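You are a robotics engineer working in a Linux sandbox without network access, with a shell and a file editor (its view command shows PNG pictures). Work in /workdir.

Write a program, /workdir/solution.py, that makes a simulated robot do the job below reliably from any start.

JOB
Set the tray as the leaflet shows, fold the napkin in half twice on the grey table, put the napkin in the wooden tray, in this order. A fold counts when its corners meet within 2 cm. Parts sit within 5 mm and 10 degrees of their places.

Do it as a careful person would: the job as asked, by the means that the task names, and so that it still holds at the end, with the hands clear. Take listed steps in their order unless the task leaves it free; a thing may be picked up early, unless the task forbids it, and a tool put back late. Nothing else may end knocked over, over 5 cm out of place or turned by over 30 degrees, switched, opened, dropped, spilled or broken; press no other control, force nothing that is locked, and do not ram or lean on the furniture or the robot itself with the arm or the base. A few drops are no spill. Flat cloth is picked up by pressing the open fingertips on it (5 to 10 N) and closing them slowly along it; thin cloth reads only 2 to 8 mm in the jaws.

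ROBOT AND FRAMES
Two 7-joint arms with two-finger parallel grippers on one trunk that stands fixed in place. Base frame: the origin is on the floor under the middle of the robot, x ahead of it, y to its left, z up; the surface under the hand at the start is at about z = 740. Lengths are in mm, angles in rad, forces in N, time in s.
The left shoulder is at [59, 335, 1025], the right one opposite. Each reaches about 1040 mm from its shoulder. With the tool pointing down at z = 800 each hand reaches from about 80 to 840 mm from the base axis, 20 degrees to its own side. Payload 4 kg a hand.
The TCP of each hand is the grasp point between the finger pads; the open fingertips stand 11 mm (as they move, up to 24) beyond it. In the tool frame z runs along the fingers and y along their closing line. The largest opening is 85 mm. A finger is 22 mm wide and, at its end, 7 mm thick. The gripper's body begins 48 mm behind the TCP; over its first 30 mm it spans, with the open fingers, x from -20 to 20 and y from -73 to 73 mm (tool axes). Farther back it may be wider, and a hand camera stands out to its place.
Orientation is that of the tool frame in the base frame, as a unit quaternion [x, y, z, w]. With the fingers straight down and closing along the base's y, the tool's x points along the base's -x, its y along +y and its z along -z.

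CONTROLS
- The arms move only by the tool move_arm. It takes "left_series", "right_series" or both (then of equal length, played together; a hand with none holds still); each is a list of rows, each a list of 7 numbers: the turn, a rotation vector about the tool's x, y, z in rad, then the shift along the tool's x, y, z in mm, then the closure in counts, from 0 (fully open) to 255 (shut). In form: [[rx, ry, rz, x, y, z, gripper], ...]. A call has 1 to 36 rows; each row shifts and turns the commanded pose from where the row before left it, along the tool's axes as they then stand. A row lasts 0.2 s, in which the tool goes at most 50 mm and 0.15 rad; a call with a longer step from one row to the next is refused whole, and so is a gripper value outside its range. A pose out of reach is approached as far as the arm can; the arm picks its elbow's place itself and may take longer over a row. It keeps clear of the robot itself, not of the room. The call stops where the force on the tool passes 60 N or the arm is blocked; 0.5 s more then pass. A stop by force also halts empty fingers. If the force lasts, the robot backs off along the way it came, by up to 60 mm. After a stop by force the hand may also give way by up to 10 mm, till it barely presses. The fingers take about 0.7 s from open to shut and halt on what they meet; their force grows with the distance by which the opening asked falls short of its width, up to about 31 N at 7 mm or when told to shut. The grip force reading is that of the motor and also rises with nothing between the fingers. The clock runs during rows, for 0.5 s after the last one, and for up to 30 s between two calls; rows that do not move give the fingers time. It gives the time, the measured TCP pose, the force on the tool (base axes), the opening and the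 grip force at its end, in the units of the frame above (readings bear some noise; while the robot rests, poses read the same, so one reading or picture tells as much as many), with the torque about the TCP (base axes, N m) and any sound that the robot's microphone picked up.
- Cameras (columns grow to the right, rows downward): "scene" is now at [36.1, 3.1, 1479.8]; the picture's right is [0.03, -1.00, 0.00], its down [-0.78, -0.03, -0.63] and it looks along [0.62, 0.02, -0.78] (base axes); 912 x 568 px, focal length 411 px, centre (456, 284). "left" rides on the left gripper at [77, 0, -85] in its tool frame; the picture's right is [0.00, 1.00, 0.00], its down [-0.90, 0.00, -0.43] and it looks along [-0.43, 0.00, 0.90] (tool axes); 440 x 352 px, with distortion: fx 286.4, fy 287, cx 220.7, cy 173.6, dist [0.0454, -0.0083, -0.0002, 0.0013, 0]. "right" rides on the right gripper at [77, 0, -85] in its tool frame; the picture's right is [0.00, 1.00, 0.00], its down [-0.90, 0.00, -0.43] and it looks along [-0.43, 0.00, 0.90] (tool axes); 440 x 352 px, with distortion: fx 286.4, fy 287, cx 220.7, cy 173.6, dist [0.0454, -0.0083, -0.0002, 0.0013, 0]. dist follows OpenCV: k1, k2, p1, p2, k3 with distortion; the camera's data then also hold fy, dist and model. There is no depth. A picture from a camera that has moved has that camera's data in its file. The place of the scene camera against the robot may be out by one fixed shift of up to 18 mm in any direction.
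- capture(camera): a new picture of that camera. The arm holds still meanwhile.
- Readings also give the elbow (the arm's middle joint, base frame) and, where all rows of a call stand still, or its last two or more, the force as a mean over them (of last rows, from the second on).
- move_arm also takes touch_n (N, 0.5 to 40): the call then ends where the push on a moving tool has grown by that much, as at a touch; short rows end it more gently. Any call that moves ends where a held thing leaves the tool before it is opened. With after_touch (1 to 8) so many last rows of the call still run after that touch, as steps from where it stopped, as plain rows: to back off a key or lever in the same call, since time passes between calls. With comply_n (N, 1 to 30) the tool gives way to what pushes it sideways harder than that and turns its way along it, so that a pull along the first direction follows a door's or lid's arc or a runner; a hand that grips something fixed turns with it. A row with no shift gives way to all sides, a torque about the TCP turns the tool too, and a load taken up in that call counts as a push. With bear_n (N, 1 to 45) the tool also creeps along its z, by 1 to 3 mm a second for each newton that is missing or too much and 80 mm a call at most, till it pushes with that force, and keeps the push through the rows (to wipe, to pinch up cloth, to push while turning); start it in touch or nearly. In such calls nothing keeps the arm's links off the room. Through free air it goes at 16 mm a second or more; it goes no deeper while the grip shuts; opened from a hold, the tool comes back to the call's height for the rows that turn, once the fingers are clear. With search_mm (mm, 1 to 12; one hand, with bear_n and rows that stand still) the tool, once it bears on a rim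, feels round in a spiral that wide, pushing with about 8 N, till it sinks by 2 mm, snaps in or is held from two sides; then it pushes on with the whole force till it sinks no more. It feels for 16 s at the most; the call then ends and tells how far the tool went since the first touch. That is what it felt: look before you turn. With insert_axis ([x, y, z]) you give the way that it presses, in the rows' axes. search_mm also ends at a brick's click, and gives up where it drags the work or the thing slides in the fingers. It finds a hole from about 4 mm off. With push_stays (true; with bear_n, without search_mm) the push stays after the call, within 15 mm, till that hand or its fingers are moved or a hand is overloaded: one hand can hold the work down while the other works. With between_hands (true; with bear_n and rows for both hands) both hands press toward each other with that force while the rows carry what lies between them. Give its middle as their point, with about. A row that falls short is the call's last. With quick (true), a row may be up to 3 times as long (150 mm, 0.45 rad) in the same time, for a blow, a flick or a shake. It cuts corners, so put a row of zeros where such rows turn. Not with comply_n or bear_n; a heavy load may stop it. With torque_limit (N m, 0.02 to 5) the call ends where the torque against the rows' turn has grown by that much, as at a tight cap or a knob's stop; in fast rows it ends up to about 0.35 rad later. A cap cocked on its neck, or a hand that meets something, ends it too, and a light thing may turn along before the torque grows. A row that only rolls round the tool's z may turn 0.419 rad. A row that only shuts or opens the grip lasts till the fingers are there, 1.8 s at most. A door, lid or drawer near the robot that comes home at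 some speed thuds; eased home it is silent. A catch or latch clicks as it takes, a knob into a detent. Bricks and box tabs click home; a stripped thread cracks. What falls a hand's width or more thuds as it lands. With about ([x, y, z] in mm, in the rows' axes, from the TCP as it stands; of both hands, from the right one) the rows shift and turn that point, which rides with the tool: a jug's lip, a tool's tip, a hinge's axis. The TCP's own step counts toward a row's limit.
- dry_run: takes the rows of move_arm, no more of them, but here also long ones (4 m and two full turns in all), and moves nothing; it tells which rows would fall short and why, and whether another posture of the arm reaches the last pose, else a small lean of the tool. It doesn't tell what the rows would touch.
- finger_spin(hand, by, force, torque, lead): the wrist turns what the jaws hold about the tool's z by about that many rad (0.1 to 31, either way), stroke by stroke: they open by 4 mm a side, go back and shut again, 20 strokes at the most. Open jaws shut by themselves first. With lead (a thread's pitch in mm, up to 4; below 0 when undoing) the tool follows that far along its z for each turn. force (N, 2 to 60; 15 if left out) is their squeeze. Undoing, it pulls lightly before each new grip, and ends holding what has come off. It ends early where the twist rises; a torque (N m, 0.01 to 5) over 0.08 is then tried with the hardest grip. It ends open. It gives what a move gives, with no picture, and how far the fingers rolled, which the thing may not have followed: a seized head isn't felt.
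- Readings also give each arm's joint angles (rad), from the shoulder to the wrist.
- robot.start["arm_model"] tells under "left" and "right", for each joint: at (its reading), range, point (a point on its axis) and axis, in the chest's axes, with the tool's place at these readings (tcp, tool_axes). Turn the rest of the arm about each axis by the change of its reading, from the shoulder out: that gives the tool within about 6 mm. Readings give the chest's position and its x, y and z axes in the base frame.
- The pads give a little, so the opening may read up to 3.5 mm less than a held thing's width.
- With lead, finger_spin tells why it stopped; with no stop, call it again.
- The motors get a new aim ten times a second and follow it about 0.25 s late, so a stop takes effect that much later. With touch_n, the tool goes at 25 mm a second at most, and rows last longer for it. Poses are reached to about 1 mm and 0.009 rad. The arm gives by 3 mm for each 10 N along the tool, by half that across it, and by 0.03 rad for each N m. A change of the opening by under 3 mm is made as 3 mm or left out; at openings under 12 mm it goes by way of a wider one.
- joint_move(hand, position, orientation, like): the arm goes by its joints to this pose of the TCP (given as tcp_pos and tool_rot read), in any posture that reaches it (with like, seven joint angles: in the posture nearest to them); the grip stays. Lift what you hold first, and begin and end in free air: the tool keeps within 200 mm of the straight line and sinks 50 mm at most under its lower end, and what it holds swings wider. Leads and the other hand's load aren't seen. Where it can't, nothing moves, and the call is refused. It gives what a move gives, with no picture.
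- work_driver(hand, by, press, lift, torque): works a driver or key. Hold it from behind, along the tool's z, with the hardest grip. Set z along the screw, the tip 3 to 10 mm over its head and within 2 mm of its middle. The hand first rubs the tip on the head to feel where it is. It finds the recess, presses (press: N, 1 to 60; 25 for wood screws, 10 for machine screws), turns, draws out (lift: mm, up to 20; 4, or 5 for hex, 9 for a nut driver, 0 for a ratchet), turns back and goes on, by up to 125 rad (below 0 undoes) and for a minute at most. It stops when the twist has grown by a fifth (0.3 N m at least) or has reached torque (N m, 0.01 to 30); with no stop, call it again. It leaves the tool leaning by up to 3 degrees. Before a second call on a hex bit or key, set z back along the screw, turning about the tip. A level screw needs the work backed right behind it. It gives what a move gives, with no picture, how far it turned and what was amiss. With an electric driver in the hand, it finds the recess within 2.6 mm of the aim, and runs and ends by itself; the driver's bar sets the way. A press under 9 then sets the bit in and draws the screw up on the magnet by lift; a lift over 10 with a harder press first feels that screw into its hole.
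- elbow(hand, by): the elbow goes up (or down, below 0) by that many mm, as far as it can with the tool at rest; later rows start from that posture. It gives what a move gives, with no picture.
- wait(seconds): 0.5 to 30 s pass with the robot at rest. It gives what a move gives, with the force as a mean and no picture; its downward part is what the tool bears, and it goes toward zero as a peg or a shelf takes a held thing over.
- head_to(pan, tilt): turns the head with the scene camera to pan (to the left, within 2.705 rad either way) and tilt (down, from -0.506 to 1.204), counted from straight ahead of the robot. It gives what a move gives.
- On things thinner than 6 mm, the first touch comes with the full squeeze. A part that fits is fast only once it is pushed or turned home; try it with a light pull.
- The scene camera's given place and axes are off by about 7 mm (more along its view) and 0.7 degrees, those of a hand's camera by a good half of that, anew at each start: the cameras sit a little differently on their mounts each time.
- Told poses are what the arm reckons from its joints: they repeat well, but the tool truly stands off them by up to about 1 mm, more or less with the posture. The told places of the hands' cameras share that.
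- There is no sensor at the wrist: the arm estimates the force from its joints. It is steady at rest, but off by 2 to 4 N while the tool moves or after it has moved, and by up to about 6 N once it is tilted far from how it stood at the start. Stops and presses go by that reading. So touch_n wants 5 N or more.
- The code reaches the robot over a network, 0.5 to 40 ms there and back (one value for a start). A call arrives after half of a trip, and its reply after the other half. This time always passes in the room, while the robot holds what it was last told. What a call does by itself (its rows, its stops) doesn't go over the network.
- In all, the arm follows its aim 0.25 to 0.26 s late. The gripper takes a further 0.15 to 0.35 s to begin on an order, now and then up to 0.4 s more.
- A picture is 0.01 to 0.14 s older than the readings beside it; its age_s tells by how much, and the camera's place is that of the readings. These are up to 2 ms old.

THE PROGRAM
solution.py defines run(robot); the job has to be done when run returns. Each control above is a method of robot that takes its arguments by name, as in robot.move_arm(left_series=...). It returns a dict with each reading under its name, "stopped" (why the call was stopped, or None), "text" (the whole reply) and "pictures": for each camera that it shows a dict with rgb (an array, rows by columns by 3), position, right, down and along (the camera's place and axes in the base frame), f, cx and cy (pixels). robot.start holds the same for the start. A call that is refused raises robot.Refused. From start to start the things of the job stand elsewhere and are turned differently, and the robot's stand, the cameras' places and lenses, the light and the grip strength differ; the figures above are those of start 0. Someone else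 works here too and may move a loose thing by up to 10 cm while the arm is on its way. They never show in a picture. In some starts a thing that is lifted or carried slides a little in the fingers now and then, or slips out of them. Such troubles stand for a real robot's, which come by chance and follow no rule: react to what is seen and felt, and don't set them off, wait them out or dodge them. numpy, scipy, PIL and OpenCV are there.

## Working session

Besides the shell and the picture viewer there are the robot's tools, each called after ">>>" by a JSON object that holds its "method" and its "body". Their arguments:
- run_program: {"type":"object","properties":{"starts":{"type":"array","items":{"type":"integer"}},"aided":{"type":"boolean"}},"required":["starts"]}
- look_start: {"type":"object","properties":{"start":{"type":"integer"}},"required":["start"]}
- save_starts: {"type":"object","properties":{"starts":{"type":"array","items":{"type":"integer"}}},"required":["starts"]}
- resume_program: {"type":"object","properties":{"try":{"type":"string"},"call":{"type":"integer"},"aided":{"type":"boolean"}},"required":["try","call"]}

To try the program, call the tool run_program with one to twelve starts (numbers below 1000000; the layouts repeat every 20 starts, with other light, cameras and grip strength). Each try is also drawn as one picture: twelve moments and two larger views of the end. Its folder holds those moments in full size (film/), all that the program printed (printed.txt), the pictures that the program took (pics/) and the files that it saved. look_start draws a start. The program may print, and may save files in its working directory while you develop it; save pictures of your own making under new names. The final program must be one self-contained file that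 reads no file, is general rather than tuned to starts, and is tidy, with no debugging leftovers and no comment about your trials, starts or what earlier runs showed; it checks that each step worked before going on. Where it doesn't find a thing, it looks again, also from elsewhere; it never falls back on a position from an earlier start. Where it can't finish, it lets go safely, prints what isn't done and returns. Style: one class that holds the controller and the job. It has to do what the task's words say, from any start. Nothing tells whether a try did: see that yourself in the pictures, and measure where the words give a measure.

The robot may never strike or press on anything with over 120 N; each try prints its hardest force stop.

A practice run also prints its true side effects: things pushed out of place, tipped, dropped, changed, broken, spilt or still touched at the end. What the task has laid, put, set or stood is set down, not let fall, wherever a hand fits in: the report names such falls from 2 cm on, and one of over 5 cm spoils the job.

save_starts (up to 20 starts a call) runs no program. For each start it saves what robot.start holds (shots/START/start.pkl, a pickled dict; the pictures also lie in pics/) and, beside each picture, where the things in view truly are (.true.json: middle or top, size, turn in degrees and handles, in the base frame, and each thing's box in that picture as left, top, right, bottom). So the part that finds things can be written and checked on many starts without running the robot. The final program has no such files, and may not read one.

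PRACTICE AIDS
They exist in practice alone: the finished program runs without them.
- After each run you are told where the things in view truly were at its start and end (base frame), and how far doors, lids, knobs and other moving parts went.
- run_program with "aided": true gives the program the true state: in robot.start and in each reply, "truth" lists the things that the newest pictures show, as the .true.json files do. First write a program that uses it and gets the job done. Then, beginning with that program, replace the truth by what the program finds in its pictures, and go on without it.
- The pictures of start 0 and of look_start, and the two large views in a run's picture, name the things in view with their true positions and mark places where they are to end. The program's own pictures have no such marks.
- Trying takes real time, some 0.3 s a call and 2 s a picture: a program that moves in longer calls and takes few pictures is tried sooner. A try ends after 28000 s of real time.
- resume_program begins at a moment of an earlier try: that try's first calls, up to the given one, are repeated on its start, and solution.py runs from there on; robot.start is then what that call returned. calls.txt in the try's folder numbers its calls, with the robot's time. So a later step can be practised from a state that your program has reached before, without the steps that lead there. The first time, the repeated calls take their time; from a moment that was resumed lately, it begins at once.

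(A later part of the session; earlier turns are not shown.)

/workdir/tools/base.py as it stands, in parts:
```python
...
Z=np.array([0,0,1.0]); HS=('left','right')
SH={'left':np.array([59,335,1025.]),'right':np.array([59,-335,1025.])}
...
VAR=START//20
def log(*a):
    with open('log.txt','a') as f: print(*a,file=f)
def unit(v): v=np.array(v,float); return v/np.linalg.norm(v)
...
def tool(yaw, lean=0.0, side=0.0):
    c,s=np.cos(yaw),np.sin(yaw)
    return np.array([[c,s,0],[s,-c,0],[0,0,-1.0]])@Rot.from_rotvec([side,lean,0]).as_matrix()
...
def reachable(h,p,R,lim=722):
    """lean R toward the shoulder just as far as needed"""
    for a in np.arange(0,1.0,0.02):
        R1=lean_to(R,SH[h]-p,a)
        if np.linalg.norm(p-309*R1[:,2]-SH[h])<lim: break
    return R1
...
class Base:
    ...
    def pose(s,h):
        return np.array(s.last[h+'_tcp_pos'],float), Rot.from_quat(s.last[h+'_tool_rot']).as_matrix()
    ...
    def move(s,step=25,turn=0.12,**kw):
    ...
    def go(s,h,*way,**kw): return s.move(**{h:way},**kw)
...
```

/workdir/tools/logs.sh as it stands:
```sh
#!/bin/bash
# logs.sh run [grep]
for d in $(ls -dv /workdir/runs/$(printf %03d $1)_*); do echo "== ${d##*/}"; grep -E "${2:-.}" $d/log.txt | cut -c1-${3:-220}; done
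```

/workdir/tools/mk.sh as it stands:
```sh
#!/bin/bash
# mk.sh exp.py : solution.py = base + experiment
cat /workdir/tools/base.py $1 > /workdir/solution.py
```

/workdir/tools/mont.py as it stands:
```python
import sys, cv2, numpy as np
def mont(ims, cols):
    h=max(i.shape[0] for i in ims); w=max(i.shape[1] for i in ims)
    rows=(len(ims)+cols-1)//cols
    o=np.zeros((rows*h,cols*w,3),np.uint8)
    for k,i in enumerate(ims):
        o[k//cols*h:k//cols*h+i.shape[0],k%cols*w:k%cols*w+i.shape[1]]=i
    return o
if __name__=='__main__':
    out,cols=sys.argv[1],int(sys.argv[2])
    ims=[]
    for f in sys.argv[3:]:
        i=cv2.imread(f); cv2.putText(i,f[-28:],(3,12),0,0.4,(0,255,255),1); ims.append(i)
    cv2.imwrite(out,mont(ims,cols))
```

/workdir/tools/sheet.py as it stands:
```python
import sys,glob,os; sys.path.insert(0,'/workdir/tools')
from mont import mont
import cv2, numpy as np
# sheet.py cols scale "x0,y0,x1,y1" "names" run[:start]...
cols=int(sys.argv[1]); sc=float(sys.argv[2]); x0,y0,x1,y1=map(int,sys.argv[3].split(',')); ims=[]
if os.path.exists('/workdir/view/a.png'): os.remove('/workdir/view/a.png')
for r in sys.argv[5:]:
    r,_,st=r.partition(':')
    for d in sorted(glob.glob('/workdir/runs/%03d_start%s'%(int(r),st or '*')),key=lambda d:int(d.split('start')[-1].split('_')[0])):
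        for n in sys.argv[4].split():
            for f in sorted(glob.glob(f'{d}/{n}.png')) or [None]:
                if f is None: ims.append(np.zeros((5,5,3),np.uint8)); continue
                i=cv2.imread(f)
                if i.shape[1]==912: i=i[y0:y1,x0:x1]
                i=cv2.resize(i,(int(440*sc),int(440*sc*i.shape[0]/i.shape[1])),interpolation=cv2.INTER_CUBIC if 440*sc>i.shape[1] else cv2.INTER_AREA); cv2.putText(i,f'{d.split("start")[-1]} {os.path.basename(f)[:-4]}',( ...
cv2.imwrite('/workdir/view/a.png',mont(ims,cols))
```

>>> {"method": "run_program", "body": {"starts": [4,24,44], "aided": true}}

```text
start 4: the program ran to its end; ended at 143 s after 53 calls; force stops 0; side effects: none; picture: runs/008_start4/film.png
truly, at the start (base frame, mm): breakfast tray middle [572.0, -165.0, 751.0], turned -84.0 degrees; egg cup middle [310.0, -127.0, 758.0], turned 23.0 degrees; boiled egg middle [369.0, 46.0, 772.0], turned 89.0 degrees; egg cup middle [399.0, -145.0, 758.0], turned 91.0 degrees; boiled egg middle [289.0, 62.0, 768.0], turned -154.0 degrees; egg spoon middle [369.0, -223.0, 748.0], turned -90.0 degrees; egg spoon middle [355.0, -280.0, 748.0], turned -89.0 degrees; salt pot middle [351.0, -337.0, 768.0], turned 45.0 degrees; pepper pot middle [273.0, -414.0, 768.0], turned 68.0 degrees; mustard pot middle [371.0, -397.0, 757.0], turned 17.0 degrees; mustard lid middle [305.0, 192.0, 754.0], turned 4.0 degrees; napkin middle [570.0, 256.0, 740.0], its own corners [[405.0, 405.0, 741.0], [421.0, 103.0, 741.0], [725.0, 113.0, 741.0], [709.0, 415.0, 741.0]], 100% lying open; grey table top [597.0, 34.0, 740.0], turned 90.0 degrees; wooden tray top [564.0, -86.0, 748.0], turned -84.0 degrees; pulp holder middle [368.0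, 9.0, 749.0], turned 89.0 degrees; breakfast leaflet middle [828.0, -180.0, 873.0], turned -91.0 degrees
truly, at the end (base frame, mm): breakfast tray middle [572.0, -165.0, 751.0], turned -84.0 degrees; egg cup middle [310.0, -127.0, 758.0], turned 23.0 degrees; boiled egg middle [369.0, 46.0, 772.0], turned 89.0 degrees; egg cup middle [399.0, -145.0, 758.0], turned 91.0 degrees; boiled egg middle [289.0, 62.0, 768.0], turned -154.0 degrees; egg spoon middle [369.0, -223.0, 748.0], turned -90.0 degrees; egg spoon middle [355.0, -280.0, 748.0], turned -89.0 degrees; mustard lid middle [305.0, 192.0, 754.0], turned 4.0 degrees; napkin middle [562.0, 179.0, 744.0], its own corners [[424.0, 248.0, 741.0], [431.0, 246.0, 741.0], [711.0, 230.0, 741.0], [692.0, 248.0, 741.0]], 46% lying open; wooden tray top [564.0, -86.0, 748.0], turned -84.0 degrees; pulp holder middle [368.0, 9.0, 749.0], turned 89.0 degrees

start 24: the program ran to its end; ended at 89 s after 29 calls; force stops 0; side effects: none; picture: runs/008_start24/film.png
truly, at the start (base frame, mm): breakfast tray middle [572.0, -165.0, 751.0], turned -84.0 degrees; egg cup middle [310.0, -127.0, 758.0], turned 23.0 degrees; boiled egg middle [369.0, 46.0, 772.0], turned 89.0 degrees; egg cup middle [399.0, -145.0, 758.0], turned 91.0 degrees; boiled egg middle [289.0, 62.0, 768.0], turned -154.0 degrees; egg spoon middle [369.0, -223.0, 748.0], turned -90.0 degrees; egg spoon middle [355.0, -280.0, 748.0], turned -89.0 degrees; salt pot middle [351.0, -337.0, 768.0], turned 45.0 degrees; pepper pot middle [273.0, -414.0, 768.0], turned 68.0 degrees; mustard pot middle [370.0, -398.0, 757.0], turned 17.0 degrees; mustard lid middle [305.0, 192.0, 754.0], turned 4.0 degrees; napkin middle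 [570.0, 256.0, 740.0], its own corners [[405.0, 405.0, 741.0], [421.0, 103.0, 741.0], [725.0, 113.0, 741.0], [709.0, 415.0, 741.0]], 100% lying open; grey table top [597.0, 33.0, 740.0], turned 90.0 degrees; wooden tray top [564.0, -86.0, 748.0], turned -84.0 degrees; pulp holder middle [368.0, 9.0, 749.0], turned 89.0 degrees
truly, at the end (base frame, mm): breakfast tray middle [572.0, -165.0, 751.0], turned -84.0 degrees; egg cup middle [310.0, -127.0, 758.0], turned 23.0 degrees; boiled egg middle [369.0, 46.0, 772.0], turned 89.0 degrees; egg cup middle [399.0, -145.0, 758.0], turned 91.0 degrees; boiled egg middle [289.0, 62.0, 768.0], turned -154.0 degrees; egg spoon middle [369.0, -223.0, 748.0], turned -90.0 degrees; egg spoon middle [355.0, -280.0, 748.0], turned -89.0 degrees; mustard lid middle [305.0, 192.0, 754.0], turned 4.0 degrees; napkin middle [566.0, 187.0, 743.0], its own corners [[421.0, 260.0, 741.0], [426.0, 256.0, 741.0], [705.0, 254.0, 741.0], [693.0, 264.0, 741.0]], 47% lying open; grey table top [597.0, 33.0, 740.0], turned 90.0 degrees; wooden tray top [564.0, -86.0, 748.0], turned -84.0 degrees; pulp holder middle [368.0, 9.0, 749.0], turned 89.0 degrees; breakfast leaflet middle [828.0, -180.0, 873.0], turned -91.0 degrees

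start 44: the program ran to its end; ended at 47 s after 13 calls; force stops 0; side effects: none; picture: runs/008_start44/film.png
truly, at the start (base frame, mm): breakfast tray middle [572.0, -165.0, 751.0], turned -84.0 degrees; egg cup middle [310.0, -127.0, 758.0], turned 23.0 degrees; boiled egg middle [369.0, 46.0, 772.0], turned 89.0 degrees; egg cup middle [399.0, -145.0, 758.0], turned 91.0 degrees; boiled egg middle [289.0, 62.0, 768.0], turned -154.0 degrees; egg spoon middle [369.0, -223.0, 748.0], turned -90.0 degrees; egg spoon middle [355.0, -280.0, 748.0], turned -89.0 degrees; salt pot middle [351.0, -337.0, 768.0], turned 45.0 degrees; pepper pot middle [273.0, -414.0, 768.0], turned 68.0 degrees; mustard pot middle [371.0, -397.0, 757.0], turned 17.0 degrees; mustard lid middle [305.0, 192.0, 754.0], turned 4.0 degrees; napkin middle [570.0, 256.0, 740.0], its own corners [[405.0, 405.0, 741.0], [421.0, 103.0, 741.0], [725.0, 113.0, 741.0], [709.0, 415.0, 741.0]], 100% lying open; grey table top [597.0, 34.0, 740.0], turned 90.0 degrees; wooden tray top [564.0, -86.0, 748.0], turned -84.0 degrees; pulp holder middle [368.0, 9.0, 749.0], turned 89.0 degrees
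truly, at the end (base frame, mm): breakfast tray middle [572.0, -165.0, 751.0], turned -84.0 degrees; egg cup middle [310.0, -127.0, 758.0], turned 23.0 degrees; boiled egg middle [369.0, 46.0, 772.0], turned 89.0 degrees; egg cup middle [399.0, -145.0, 758.0], turned 91.0 degrees; boiled egg middle [289.0, 62.0, 768.0], turned -154.0 degrees; egg spoon middle [369.0, -223.0, 748.0], turned -90.0 degrees; egg spoon middle [355.0, -280.0, 748.0], turned -89.0 degrees; salt pot middle [351.0, -337.0, 768.0], turned 45.0 degrees; mustard lid middle [305.0, 192.0, 754.0], turned 4.0 degrees; napkin middle [571.0, 188.0, 741.0], its own corners [[409.0, 260.0, 741.0], [418.0, 252.0, 741.0], [717.0, 262.0, 741.0], [713.0, 266.0, 741.0]], 52% lying open; grey table top [597.0, 34.0, 740.0], turned 90.0 degrees; wooden tray top [564.0, -86.0, 748.0], turned -84.0 degrees; pulp holder middle [368.0, 9.0, 749.0], turned 89.0 degrees; breakfast leaflet middle [828.0, -180.0, 873.0], turned -91.0 degrees
```

```bash
cd /workdir; tools/logs.sh 8 'stopped|real|SHORT|halt|s5|^\(|^u' | sed 's/\[\[.*\]\]//'; python3 tools/sheet.py 7 0.55 150,100,500,380 "l? Bs5" 8
```

```text
== 008_start4
  SHORT right [ -1.   0. -10.] []
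As5  top 754.0 open 0.52 d01 11 d32 6
(45, 9, 18) [5.8, 6.1]
u0  top 757.0 open 0.52 d01 12 d32 21
(55, 9, 18) [10.8, 3.2]
u1  top 757.0 open 0.51 d01 11 d32 22
(70, 9, 18) [2.9, 5.0]
u2  top 763.0 open 0.48 d01 10 d32 28
(55, 6, 18) [9.7, 3.2]
u3  top 761.0 open 0.49 d01 7 d32 27
(55, 12, 18) [6.1, 6.5]
u4  top 761.0 open 0.46 d01 7 d32 26
  stopped: stopped in row 1 (left hand): the arm was blocked (hand on the other arm); the commanded pose is now the measured one
halt t 142.9 l [483, 226, 812] Fz-2.1 w54.4 ey437 r [478, 120, 806] Fz-1.1 w54.4 ey-50
real 644
== 008_start24
As5  top 753.0 open 0.52 d01 11 d32 6
(70, 6, 14) [3.0, 3.0]
u0  top 757.0 open 0.51 d01 7 d32 14
(60, 9, 12) [3.0, 2.2]
u1  top 763.0 open 0.47 d01 6 d32 16
  stopped: stopped in row 1 (left hand): the arm was blocked (upper arm on something outside); the commanded pose is now the measured one
halt t 88.9 l [512, 232, 820] Fz-0.6 w60.3 ey431 r [508, 122, 809] Fz0.8 w60.3 ey-42
real 321
== 008_start44
As5  top 753.0 open 0.52 d01 12 d32 6
  stopped: stopped in row 1 (left hand): the arm was blocked (upper arm on something outside); the commanded pose is now the measured one
halt t 47.0 l [566, 286, 912] Fz0.7 w85.2 ey428 r [519, 60, 899] Fz-0.4 w30.0 ey-84
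real 95
```

View /workdir/view/a.png

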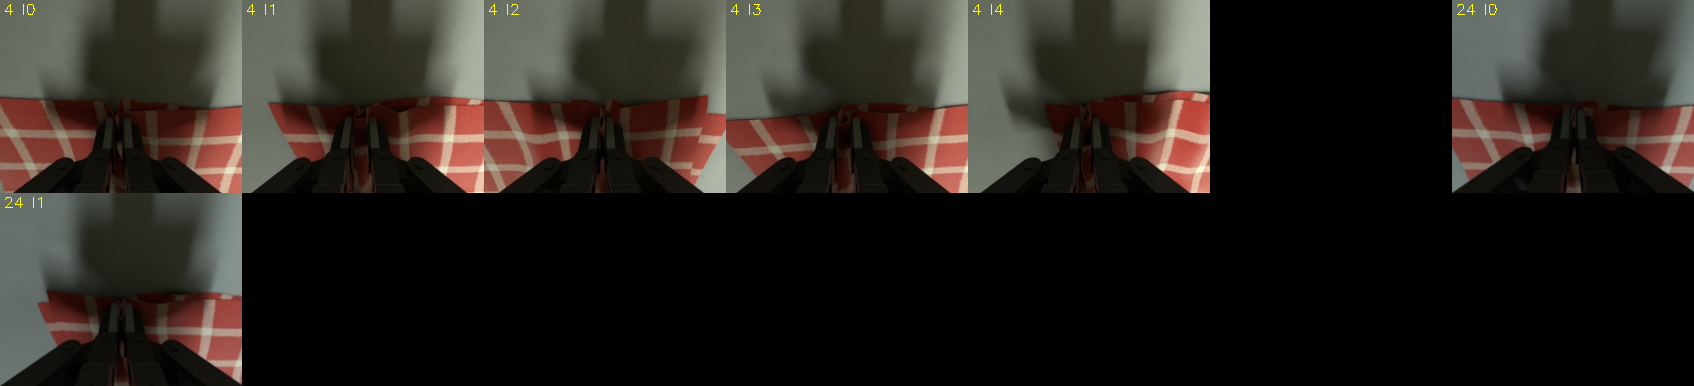

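```bash
cd /workdir; cat > exp/e7.py <<'E'

def swivel(b,h):
    p,R=b.pose(h); W=p-309*R[:,2]; a=unit(W-SH[h]); e=np.array(b.last[h+'_elbow'])-SH[h]; e-=a*(e@a)
    up=unit(Z-a*(Z@a)); return round(np.degrees(np.arctan2(e@np.cross(up,a),e@up)))
def sw(b,tag):
    log(tag,'t',b.last['clock'],*[f"{h[0]} sw{swivel(b,h)} ey{b.last[h+'_elbow'][1]:.0f} q{np.round(b.last[h+'_joint angles'],1).tolist()}".replace(', ',' ') for h in HS])
def main(b):
    sw(b,'start')
    b.move(left=[([600,208,950],tool(0))],right=[([450,-200,950],tool(0))]); sw(b,'turned')
    if VAR==0:
        b.go('left',([545,190,900],tool(0,0.44))); sw(b,'look')
        b.go('left',([565,300,900],tool(np.pi/2))); sw(b,'yaw90')
        b.go('left',(None,None,None,10)); sw(b,'still')
        b.last=b.r.elbow(hand='left',by=100); sw(b,'elbow up'); log(b.last['text'].split('\n')[0])
        b.go('left',([565,300,830],),([565,300,980],),([420,300,830],),([565,300,900],)); sw(b,'loop')
        for ln in (0.35,0.25,0.15,0.08):
            R={'left':tool(np.pi/2,-ln),'right':tool(-np.pi/2,-ln)}; Y={'left':250,'right':130}
            if ln==0.35: b.go('right',([565,0,900],R['right']))
            b.move(**{h:[([565,Y[h],900],R[h])] for h in HS}); sw(b,f'ln{ln} in')
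            b.move(**{h:[([565,Y[h],830],),([565,Y[h],980],),([600,Y[h],980],),([420,Y[h],830],)] for h in HS},step=15); sw(b,f'ln{ln} end')
            b.move(**{h:[([565,Y[h],900],)] for h in HS},step=15); sw(b,f'ln{ln} back')
            b.last=b.r.elbow(hand='left',by=100); sw(b,'elbow up')
    else:
        b.move(left=[([706,264,900],tool(0))],right=[([428,0,900],tool(np.pi/2))]); sw(b,'a')
        b.go('right',([428,100,900],tool(np.pi))); sw(b,'b')
        for ln in (0.3,0.15,0):
            R={'left':tool(0),'right':tool(np.pi,-ln)}; X={'left':706,'right':428}
            def mv(*pts): b.move(**{h:[(q,reachable(h,q,R[h],712)) for y,z in pts for q in [np.array([X[h],y,z])]] for h in HS},step=15)
            mv((260,900),(260,820)); sw(b,f'ln{ln} in')
            mv((260,960),(310,960)); sw(b,f'ln{ln} up')
            mv((120,820)); sw(b,f'ln{ln} down')
            b.last=b.r.elbow(hand='left',by=100); sw(b,'elbow up')
E
tools/mk.sh exp/e7.py
```

```text
(no output)
```

>>> {"method": "run_program", "body": {"starts": [16,36]}}

```text
start 16: the program ran to its end; ended at 67 s after 23 calls; force stops 0; side effects: none; picture: runs/009_start16/film.png
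truly, at the start (base frame, mm): breakfast tray middle [698.0, -54.0, 751.0], turned -91.0 degrees; egg cup middle [444.0, -41.0, 758.0], turned 100.0 degrees; boiled egg middle [459.0, 116.0, 772.0], turned 84.0 degrees; egg cup middle [537.0, -56.0, 758.0], turned 96.0 degrees; boiled egg middle [451.0, 43.0, 772.0], turned 84.0 degrees; egg spoon middle [468.0, -117.0, 748.0], turned -97.0 degrees; egg spoon middle [495.0, -165.0, 748.0], turned -88.0 degrees; salt pot middle [444.0, -211.0, 768.0], turned -84.0 degrees; pepper pot middle [501.0, -278.0, 768.0], turned 13.0 degrees; mustard pot middle [599.0, -297.0, 757.0], turned -131.0 degrees; mustard lid middle [449.0, 274.0, 754.0], turned 3.0 degrees; napkin middle [682.0, 334.0, 740.0], its own corners [[546.0, 509.0, 741.0], [508.0, 209.0, 741.0], [809.0, 166.0, 741.0], [847.0, 466.0, 741.0]], 100% lying open; grey table top [747.0, 134.0, 740.0], turned 90.0 degrees; wooden tray top [699.0, 26.0, 748.0], turned -91.0 degrees; pulp holder middle [455.0, 79.0, 749.0], turned 84.0 degrees
truly, at the end (base frame, mm): breakfast tray middle [698.0, -54.0, 751.0], turned -91.0 degrees; egg cup middle [444.0, -41.0, 758.0], turned 100.0 degrees; boiled egg middle [459.0, 116.0, 772.0], turned 84.0 degrees; egg cup middle [537.0, -56.0, 758.0], turned 96.0 degrees; boiled egg middle [451.0, 43.0, 772.0], turned 84.0 degrees; egg spoon middle [468.0, -117.0, 748.0], turned -97.0 degrees; egg spoon middle [495.0, -165.0, 748.0], turned -88.0 degrees; salt pot middle [444.0, -211.0, 768.0], turned -84.0 degrees; pepper pot middle [501.0, -278.0, 768.0], turned 13.0 degrees; mustard pot middle [599.0, -297.0, 757.0], turned -131.0 degrees; mustard lid middle [456.0, 373.0, 754.0], turned 0.0 degrees; napkin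 middle [682.0, 334.0, 740.0], its own corners [[546.0, 509.0, 741.0], [508.0, 209.0, 741.0], [809.0, 166.0, 741.0], [847.0, 466.0, 741.0]], 100% lying open; grey table top [747.0, 134.0, 740.0], turned 90.0 degrees; wooden tray top [699.0, 26.0, 748.0], turned -91.0 degrees; pulp holder middle [455.0, 79.0, 749.0], turned 84.0 degrees; breakfast leaflet middle [932.0, 9.0, 873.0], turned -89.0 degrees

start 36: the program ran to its end; ended at 52 s after 15 calls; force stops 0; side effects: none; picture: runs/009_start36/film.png
truly, at the start (base frame, mm): breakfast tray middle [698.0, -54.0, 751.0], turned -91.0 degrees; egg cup middle [444.0, -41.0, 758.0], turned 100.0 degrees; boiled egg middle [459.0, 116.0, 772.0], turned 84.0 degrees; egg cup middle [537.0, -56.0, 758.0], turned 96.0 degrees; boiled egg middle [451.0, 43.0, 772.0], turned 84.0 degrees; egg spoon middle [468.0, -117.0, 748.0], turned -97.0 degrees; egg spoon middle [495.0, -165.0, 748.0], turned -88.0 degrees; salt pot middle [444.0, -211.0, 768.0], turned -84.0 degrees; pepper pot middle [501.0, -278.0, 768.0], turned 13.0 degrees; mustard pot middle [599.0, -297.0, 757.0], turned -131.0 degrees; mustard lid middle [449.0, 274.0, 754.0], turned 3.0 degrees; napkin middle [682.0, 334.0, 740.0], its own corners [[546.0, 509.0, 741.0], [508.0, 209.0, 741.0], [809.0, 166.0, 741.0], [847.0, 466.0, 741.0]], 100% lying open; grey table top [747.0, 134.0, 740.0], turned 90.0 degrees; wooden tray top [699.0, 26.0, 748.0], turned -91.0 degrees; pulp holder middle [455.0, 79.0, 749.0], turned 84.0 degrees
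truly, at the end (base frame, mm): breakfast tray middle [698.0, -54.0, 751.0], turned -91.0 degrees; egg cup middle [444.0, -41.0, 758.0], turned 100.0 degrees; boiled egg middle [459.0, 116.0, 772.0], turned 84.0 degrees; egg cup middle [537.0, -56.0, 758.0], turned 96.0 degrees; boiled egg middle [451.0, 43.0, 772.0], turned 84.0 degrees; egg spoon middle [468.0, -117.0, 748.0], turned -97.0 degrees; egg spoon middle [495.0, -165.0, 748.0], turned -88.0 degrees; salt pot middle [444.0, -211.0, 768.0], turned -84.0 degrees; pepper pot middle [501.0, -278.0, 768.0], turned 13.0 degrees; mustard pot middle [599.0, -297.0, 757.0], turned -131.0 degrees; mustard lid middle [449.0, 274.0, 754.0], turned 3.0 degrees; napkin middle [682.0, 334.0, 740.0], its own corners [[546.0, 509.0, 741.0], [508.0, 209.0, 741.0], [809.0, 166.0, 741.0], [847.0, 466.0, 741.0]], 100% lying open; grey table top [747.0, 134.0, 740.0], turned 90.0 degrees; wooden tray top [699.0, 26.0, 748.0], turned -91.0 degrees; pulp holder middle [455.0, 79.0, 749.0], turned 84.0 degrees; breakfast leaflet middle [932.0, 9.0, 873.0], turned -89.0 degrees
```

```bash
cd /workdir; tools/logs.sh 9 . 170
```

```text
== 009_start16
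start t 0.0 l sw7 ey334 q[0.0 0.2 -0.4 1.6 0.1 1.4 2.7] r sw-18 ey-337 q[-0.0 0.4 -0.7 1.4 0.2 1.4 2.4]
turned t 6.0 l sw-9 ey245 q[0.4 0.7 0.3 1.2 -0.2 1.3 -0.1] r sw-1 ey-295 q[0.3 0.3 -0.0 1.8 0.0 1.0 -0.3]
look t 7.4 l sw-9 ey226 q[0.7 0.4 0.4 2.0 -0.1 0.3 -0.3] r sw-2 ey-295 q[0.3 0.3 -0.0 1.8 0.0 1.0 -0.3]
yaw90 t 10.8 l sw-27 ey208 q[0.5 0.7 0.7 1.5 -0.5 1.1 -1.2] r sw-1 ey-295 q[0.3 0.3 -0.0 1.8 0.0 1.0 -0.3]
still t 13.3 l sw-26 ey208 q[0.5 0.7 0.7 1.5 -0.5 1.1 -1.2] r sw-1 ey-295 q[0.3 0.3 -0.0 1.8 0.0 1.0 -0.3]
elbow up t 14.6 l sw-16 ey252 q[0.3 0.6 0.5 1.5 -0.3 1.1 -1.4] r sw-1 ey-295 q[0.3 0.3 -0.0 1.8 0.0 1.0 -0.3]
clock: 14.6
loop t 20.1 l sw-15 ey253 q[0.3 0.6 0.5 1.5 -0.3 1.1 -1.4] r sw-1 ey-295 q[0.3 0.3 -0.0 1.8 0.0 1.0 -0.3]
ln0.35 in t 25.1 l sw-9 ey304 q[0.1 0.6 0.3 1.5 -0.6 1.1 -1.2] r sw8 ey-126 q[0.7 0.9 0.2 1.1 -0.5 1.1 -1.9]
ln0.35 end t 32.5 l sw-5 ey320 q[0.1 0.5 0.2 2.1 -0.7 0.7 -0.9] r sw3 ey-123 q[0.9 0.7 0.1 1.6 -0.6 0.6 -1.9]
ln0.35 back t 35.2 l sw-9 ey306 q[0.1 0.6 0.3 1.5 -0.6 1.1 -1.2] r sw8 ey-128 q[0.7 0.9 0.2 1.1 -0.5 1.1 -1.9]
elbow up t 36.0 l sw-9 ey306 q[0.1 0.6 0.3 1.5 -0.6 1.1 -1.2] r sw8 ey-128 q[0.7 0.9 0.2 1.1 -0.5 1.1 -1.9]
ln0.25 in t 36.7 l sw-10 ey287 q[0.2 0.6 0.3 1.5 -0.5 1.1 -1.3] r sw10 ey-108 q[0.7 0.9 0.3 0.9 -0.4 1.2 -2.0]
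ln0.25 end t 44.0 l sw-6 ey301 q[0.2 0.5 0.2 2.1 -0.6 0.7 -1.0] r sw7 ey-100 q[0.9 0.8 0.2 1.5 -0.5 0.7 -2.0]
ln0.25 back t 46.7 l sw-10 ey288 q[0.2 0.6 0.3 1.5 -0.5 1.1 -1.3] r sw10 ey-107 q[0.7 0.9 0.3 0.9 -0.4 1.2 -2.0]
elbow up t 47.5 l sw-10 ey288 q[0.2 0.6 0.3 1.5 -0.5 1.1 -1.3] r sw10 ey-107 q[0.7 0.9 0.3 0.9 -0.4 1.2 -2.0]
ln0.15 in t 48.4 l sw-12 ey267 q[0.3 0.6 0.4 1.5 -0.4 1.1 -1.3] r sw13 ey-88 q[0.8 1.0 0.3 0.8 -0.4 1.3 -2.1]
ln0.15 end t 55.7 l sw-7 ey278 q[0.3 0.5 0.3 2.1 -0.5 0.6 -1.2] r sw10 ey-80 q[1.0 0.8 0.3 1.4 -0.4 0.9 -2.2]
ln0.15 back t 58.4 l sw-12 ey264 q[0.3 0.6 0.4 1.5 -0.4 1.1 -1.3] r sw12 ey-89 q[0.8 1.0 0.3 0.8 -0.4 1.3 -2.1]
elbow up t 59.2 l sw-12 ey264 q[0.3 0.6 0.4 1.5 -0.4 1.1 -1.3] r sw12 ey-89 q[0.8 1.0 0.3 0.8 -0.4 1.3 -2.1]
ln0.08 in t 59.9 l sw-14 ey248 q[0.4 0.6 0.4 1.5 -0.4 1.1 -1.4] r sw14 ey-76 q[0.8 1.0 0.3 0.7 -0.3 1.4 -2.2]
  SHORT left [180.   0. 150.] ['right hand out of reach, approached as far as the arm can: row 18 (row 18: joint 4 at its end (1 is at the shoulder); short by 7.0 mm and 
  SHORT right [174.  -1. 149.] ['right hand out of reach, approached as far as the arm can: row 18 (row 18: joint 4 at its end (1 is at the shoulder); short by 7.0 mm and
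ln0.08 end t 64.2 l sw-15 ey254 q[0.3 0.6 0.4 1.2 -0.3 1.3 -1.5] r sw-24 ey-87 q[0.7 1.2 0.3 0.0 -0.4 1.9 -2.3]
ln0.08 back t 66.0 l sw-14 ey248 q[0.4 0.6 0.4 1.5 -0.4 1.1 -1.4] r sw15 ey-76 q[0.8 1.0 0.3 0.7 -0.4 1.4 -2.2]
elbow up t 67.2 l sw-6 ey282 q[0.2 0.6 0.2 1.5 -0.2 1.0 -1.5] r sw15 ey-76 q[0.8 1.0 0.3 0.7 -0.4 1.4 -2.2]
real 84
== 009_start36
start t 0.0 l sw12 ey371 q[-0.3 0.3 -0.6 1.5 0.2 1.4 2.8] r sw-29 ey-390 q[-0.2 0.6 -0.9 1.5 0.4 1.3 2.5]
turned t 6.0 l sw-4 ey261 q[0.3 0.7 0.1 1.2 -0.1 1.3 -0.2] r sw-4 ey-305 q[0.2 0.3 -0.1 1.8 0.1 1.0 -0.4]
a t 9.3 l sw-5 ey286 q[0.1 0.9 0.1 0.8 -0.1 1.4 -0.0] r sw-19 ey-235 q[0.4 0.6 -0.5 1.5 0.3 1.0 0.6]
b t 12.6 l sw-5 ey285 q[0.1 0.9 0.1 0.8 -0.1 1.4 -0.0] r sw-39 ey-195 q[0.5 0.9 -0.9 1.3 0.7 1.3 1.8]
ln0.3 in t 17.6 l sw5 ey307 q[0.1 1.0 -0.1 0.9 0.1 1.2 -0.1] r sw-21 ey-25 q[1.0 1.1 -0.4 0.9 0.7 1.1 1.7]
ln0.3 up t 22.1 l sw28 ey379 q[-0.1 1.0 -0.5 0.7 0.4 1.6 -0.2] r sw-24 ey-18 q[1.1 1.0 -0.4 0.6 0.7 1.4 1.8]
ln0.3 down t 25.8 l sw25 ey267 q[0.2 1.1 -0.4 0.7 0.4 1.3 -0.5] r sw-16 ey-116 q[0.8 0.8 -0.4 1.5 0.7 0.8 1.6]
elbow up t 26.9 l sw20 ey257 q[0.2 1.1 -0.4 0.7 0.3 1.3 -0.4] r sw-16 ey-115 q[0.8 0.8 -0.4 1.5 0.7 0.8 1.6]
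ln0.15 in t 30.8 l sw20 ey349 q[-0.0 1.1 -0.4 0.9 0.3 1.2 -0.3] r sw-26 ey-29 q[0.9 1.1 -0.5 0.8 0.6 1.3 1.8]
ln0.15 up t 34.1 l sw28 ey382 q[-0.1 1.0 -0.5 0.7 0.4 1.6 -0.2] r sw-26 ey-35 q[1.0 1.0 -0.5 0.6 0.6 1.4 1.9]
ln0.15 down t 38.0 l sw26 ey269 q[0.2 1.1 -0.5 0.7 0.4 1.3 -0.5] r sw-21 ey-130 q[0.7 0.9 -0.4 1.4 0.6 0.9 1.8]
elbow up t 39.2 l sw26 ey269 q[0.2 1.1 -0.5 0.7 0.4 1.3 -0.5] r sw-21 ey-129 q[0.7 0.9 -0.4 1.4 0.6 0.9 1.8]
ln0 in t 43.2 l sw25 ey359 q[-0.1 1.1 -0.5 0.9 0.4 1.2 -0.3] r sw-30 ey-29 q[0.9 1.2 -0.5 0.6 0.5 1.4 2.0]
ln0 up t 46.5 l sw27 ey379 q[-0.1 1.0 -0.5 0.7 0.4 1.6 -0.2] r sw-29 ey-45 q[0.9 1.0 -0.5 0.5 0.5 1.4 1.9]
ln0 down t 50.4 l sw27 ey269 q[0.2 1.2 -0.5 0.7 0.5 1.3 -0.5] r sw-25 ey-141 q[0.6 0.9 -0.5 1.3 0.5 1.0 1.9]
elbow up t 52.2 l sw2 ey218 q[0.3 1.1 0.0 0.7 0.0 1.3 -0.3] r sw-25 ey-140 q[0.6 0.9 -0.5 1.3 0.5 1.0 1.9]
real 67
```

```bash
cd /workdir; ls; ls tools exp runs; cat tools/base.py; cat tools/mk.sh tools/logs.sh tools/sheet.py tools/mont.py
```

```text
exp
pics
runs
shots
solution.py
start0
tools
view
exp:
e1.py
e2.py
e3.py
e4.py
e5.py
e6.py
e7.py

runs:
002_start0
003_start4
004_start24
004_start4
004_start44
004_start64
005_start104
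005_start24
005_start4
005_start44
005_start64
005_start84
006_start24
006_start4
006_start44
007_start24
007_start4
007_start44
008_start24
008_start4
008_start44
009_start16
009_start36

tools:
base.py
logs.sh
mk.sh
mont.py
sheet.py
import time, pickle, os
import numpy as np, cv2
from scipy.spatial.transform import Rotation as Rot
Z=np.array([0,0,1.0]); HS=('left','right')
SH={'left':np.array([59,335,1025.]),'right':np.array([59,-335,1025.])}
START=int(os.getcwd().split('start')[-1].split('_')[0]) if 'start' in os.getcwd() else 0
VAR=START//20
def log(*a):
    with open('log.txt','a') as f: print(*a,file=f)
def unit(v): v=np.array(v,float); return v/np.linalg.norm(v)
def head(v): return np.arctan2(v[1],v[0])
def wrap(a): return (a+np.pi)%(2*np.pi)-np.pi
def cnt(w): return float(np.clip(3*(85-w),0,255))
def tip(w): return 11+np.sqrt(56.8**2-(37-(85-w)/2)**2)-43
def tool(yaw, lean=0.0, side=0.0):
    c,s=np.cos(yaw),np.sin(yaw)
    return np.array([[c,s,0],[s,-c,0],[0,0,-1.0]])@Rot.from_rotvec([side,lean,0]).as_matrix()
def angles(R):
    up=R.T@-Z; ax=np.cross(up,Z); n=np.linalg.norm(ax)
    rv=ax/n*np.arctan2(n,up[2]) if n>1e-9 else np.zeros(3)
    R0=R@Rot.from_rotvec(-rv).as_matrix()
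    return np.array([head(R0[:,0]),rv[1],rv[0]])
def lean_to(R,d,a):
    return Rot.from_rotvec(unit(np.cross(Z,[d[0],d[1],0]))*a).as_matrix()@R
def reachable(h,p,R,lim=722):
    """lean R toward the shoulder just as far as needed"""
    for a in np.arange(0,1.0,0.02):
        R1=lean_to(R,SH[h]-p,a)
        if np.linalg.norm(p-309*R1[:,2]-SH[h])<lim: break
    return R1
class Halt(Exception): pass
class Base:
    def __init__(s, robot):
        s.r=robot; s.last=robot.start; s.grip={}
        for h in HS:
            w=s.last[h+'_gripper_width']; s.grip[h]=255 if s.last[h+'_gripper_force']>10 else cnt(w)
    def pose(s,h):
        return np.array(s.last[h+'_tcp_pos'],float), Rot.from_quat(s.last[h+'_tool_rot']).as_matrix()
    def state(s,h,p,R,g):
        a=angles(R); psi=head(p-SH[h]); a[0]=psi+wrap(a[0]-psi)
        return np.array([*p,*a,g])
    def move(s,step=25,turn=0.12,**kw):
        ways={h:kw.pop(h) for h in HS if h in kw}; st={}
        for h,way in ways.items():
            p,R=s.pose(h); g=s.grip[h]; st[h]=[s.state(h,p,R,g)]
            for w in way:
                w=list(w)+[None]*3
                p=p if w[0] is None else np.array(w[0],float); R=R if w[1] is None else w[1]; g=g if w[2] is None else w[2]
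                st[h].append(s.state(h,p,R,g))
            s.grip[h]=g
        rows={h:[] for h in ways}
        for i in range(len(next(iter(ways.values())))):
            k=1
            for h in ways:
                d=st[h][i+1]-st[h][i]; w=ways[h][i]
                k=max(k,int(np.ceil(max(np.linalg.norm(d[:3])/step,np.linalg.norm(d[3:6])/turn))),w[3] if len(w)>3 else 1)
            for h in ways:
                S=np.linspace(st[h][i],st[h][i+1],k+1)
                for a,b in zip(S,S[1:]):
                    Ra,Rb=tool(*a[3:6]),tool(*b[3:6])
                    rows[h].append([float(v) for v in (*Rot.from_matrix(Ra.T@Rb).as_rotvec(),*(Ra.T@(b[:3]-a[:3])),b[6])])
        n=len(next(iter(rows.values())))
        for i in range(0,n,36):
            s.last=s.r.move_arm(**{h+'_series':v[i:i+36] for h,v in rows.items()},**kw)
            if s.last['stopped']:
                log('  stopped:',s.last['stopped'][:150])
                if 'touch_n' not in kw: s.show('halt'); raise Halt()
                break
        for h in ways:
            e=np.linalg.norm(s.pose(h)[0]-st[h][-1][:3])
            if e>10 and not kw: log('  SHORT',h,np.round(s.pose(h)[0]-st[h][-1][:3]),[l[:160] for l in s.last['text'].split('\n') if 'row' in l])
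        return s.last
    def go(s,h,*way,**kw): return s.move(**{h:way},**kw)
    def show(s,tag='',hs=HS,q=False):
        L=s.last
        log(tag,'t',L['clock'],*[f"{h[0]} {np.round(L[h+'_tcp_pos']).astype(int).tolist()} Fz{L[h+'_force'][2]} w{L[h+'_gripper_width']} ey{L[h+'_elbow'][1]:.0f}"+(f" q{np.round(L[h+'_joint angles'],1).tolist()}" if q else '') for h in hs])
    def snap(s,cam,tag):
        r=s.r.capture(camera=cam); pic=r['pictures'][cam]
        pickle.dump(dict(pic=pic,last={k:v for k,v in s.last.items() if k!='pictures'},truth=r.get('truth')),open(tag+'.pkl','wb'))
        cv2.imwrite(tag+'.png',pic['rgb'][:,:,::-1])
        return r
    def truth(s,name,r=None):
        return [t for t in (r or s.r.start)['truth'] if t['name']==name]
def nap(b,tag,cam='scene',quiet=False):
    r=b.snap(cam,tag); n=[t for t in r['truth'] if t['name']=='napkin']
    if n:
        C=np.array(n[0]['own_corners'])
        if not quiet: log(tag,str(C.astype(int).tolist()).replace(' ',''),'top',n[0]['top_z'],'open',n[0]['lies_open'],*['d%d%d %.0f'%(i,j,np.linalg.norm(C[i]-C[j])) for i,j in((0,1),(3,2),(0,3),(1,2),(0,2),(1,3)) if np.linalg.norm(C[i]-C[j])<70])
        return C
def run(robot):
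    t=time.time()
    try: main(Base(robot))
    except Halt: pass
    log('real',round(time.time()-t))
def pinch(b,hs,w,f=7,dw=4):
    al=lambda *w,**kw: b.move(**{h:w for h in hs},**kw)
    al((None,None,None,5),bear_n=f)
    ws=list(np.arange(w-dw,12.5,-dw))
    al(*[(None,None,cnt(x),1) for x in ws],(None,None,255,1),(None,None,255,2),bear_n=f)

def unpinch(b,hs,w,f=5,dw=8):
    ws=list(np.arange(14,w,dw))+[w]
    b.move(**{h:[(None,None,cnt(x),1) for x in ws] for h in hs},bear_n=f)
def fold(b,tag,P,u,v,w,f,lean=0.25,hang=152,spread=2,wr=30,back=50,clear=25,snaps=True):
    R={'right':tool(head(-v)),'left':tool(head(v))}; z=tip(w)
    b.move(**{h:[(P[h]+Z*100,R[h],None),(None,None,cnt(w),1),(P[h]+Z*(z+7),),(None,None,None,1)] for h in HS})
    pinch(b,HS,w,f); b.show(tag+' shut')
    if snaps: b.snap('left',tag+'h0')
    S={'left':v*spread,'right':-v*spread}
    def mv(pts,**kw):
        b.move(**{h:[(q,reachable(h,q,lean_to(R[h],u,a),715)) for s,z,a in pts for q in [P[h]+S[h]+u*s+Z*(24+z)]] for h in HS},**kw)
    H=hang-w/2
    mv([(0,30,0),(0,H+clear,0),(-back,H+clear,0)],step=15); b.show(tag+' up')
    if snaps: nap(b,tag+'s1')
    mv([(20-back,H,0),(70-back,H-35,0.05),(hang-35,22,lean*0.9),(hang-15,8,lean)],step=12); b.show(tag+' down')
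    b.move(**{h:[(None,None,cnt(wr),1)] for h in HS})
    mv([(hang+5,50,lean),(hang+5,110,0)],step=20)
def look(b,tag,c):
    b.move(left=[([c[0]-20,c[1],900],tool(0,0.44),0)],right=[([400,-100,950],)]); C=nap(b,tag+'s5','left'); return C
#!/bin/bash
# mk.sh exp.py : solution.py = base + experiment
cat /workdir/tools/base.py $1 > /workdir/solution.py
#!/bin/bash
# logs.sh run [grep]
for d in $(ls -dv /workdir/runs/$(printf %03d $1)_*); do echo "== ${d##*/}"; grep -E "${2:-.}" $d/log.txt | cut -c1-${3:-220}; done
import sys,glob,os; sys.path.insert(0,'/workdir/tools')
from mont import mont
import cv2, numpy as np
# sheet.py cols scale "x0,y0,x1,y1" "names" run[:start]...
cols=int(sys.argv[1]); sc=float(sys.argv[2]); x0,y0,x1,y1=map(int,sys.argv[3].split(',')); ims=[]
if os.path.exists('/workdir/view/a.png'): os.remove('/workdir/view/a.png')
for r in sys.argv[5:]:
    r,_,st=r.partition(':')
    for d in sorted(glob.glob('/workdir/runs/%03d_start%s'%(int(r),st or '*')),key=lambda d:int(d.split('start')[-1].split('_')[0])):
        for n in sys.argv[4].split():
            for f in sorted(glob.glob(f'{d}/{n}.png')) or [None]:
                if f is None: ims.append(np.zeros((5,5,3),np.uint8)); continue
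                i=cv2.imread(f)
                if i.shape[1]==912: i=i[y0:y1,x0:x1]
                i=cv2.resize(i,(int(440*sc),int(440*sc*i.shape[0]/i.shape[1])),interpolation=cv2.INTER_CUBIC if 440*sc>i.shape[1] else cv2.INTER_AREA); cv2.putText(i,f'{d.split("start")[-1]} {os.path.basename(f)[:-4]}',(3,14),0,0.5,(0,255,255),1); ims.append(i)
cv2.imwrite('/workdir/view/a.png',mont(ims,cols))
import sys, cv2, numpy as np
def mont(ims, cols):
    h=max(i.shape[0] for i in ims); w=max(i.shape[1] for i in ims)
    rows=(len(ims)+cols-1)//cols
    o=np.zeros((rows*h,cols*w,3),np.uint8)
    for k,i in enumerate(ims):
        o[k//cols*h:k//cols*h+i.shape[0],k%cols*w:k%cols*w+i.shape[1]]=i
    return o
if __name__=='__main__':
    out,cols=sys.argv[1],int(sys.argv[2])
    ims=[]
    for f in sys.argv[3:]:
        i=cv2.imread(f); cv2.putText(i,f[-28:],(3,12),0,0.4,(0,255,255),1); ims.append(i)
    cv2.imwrite(out,mont(ims,cols))
```

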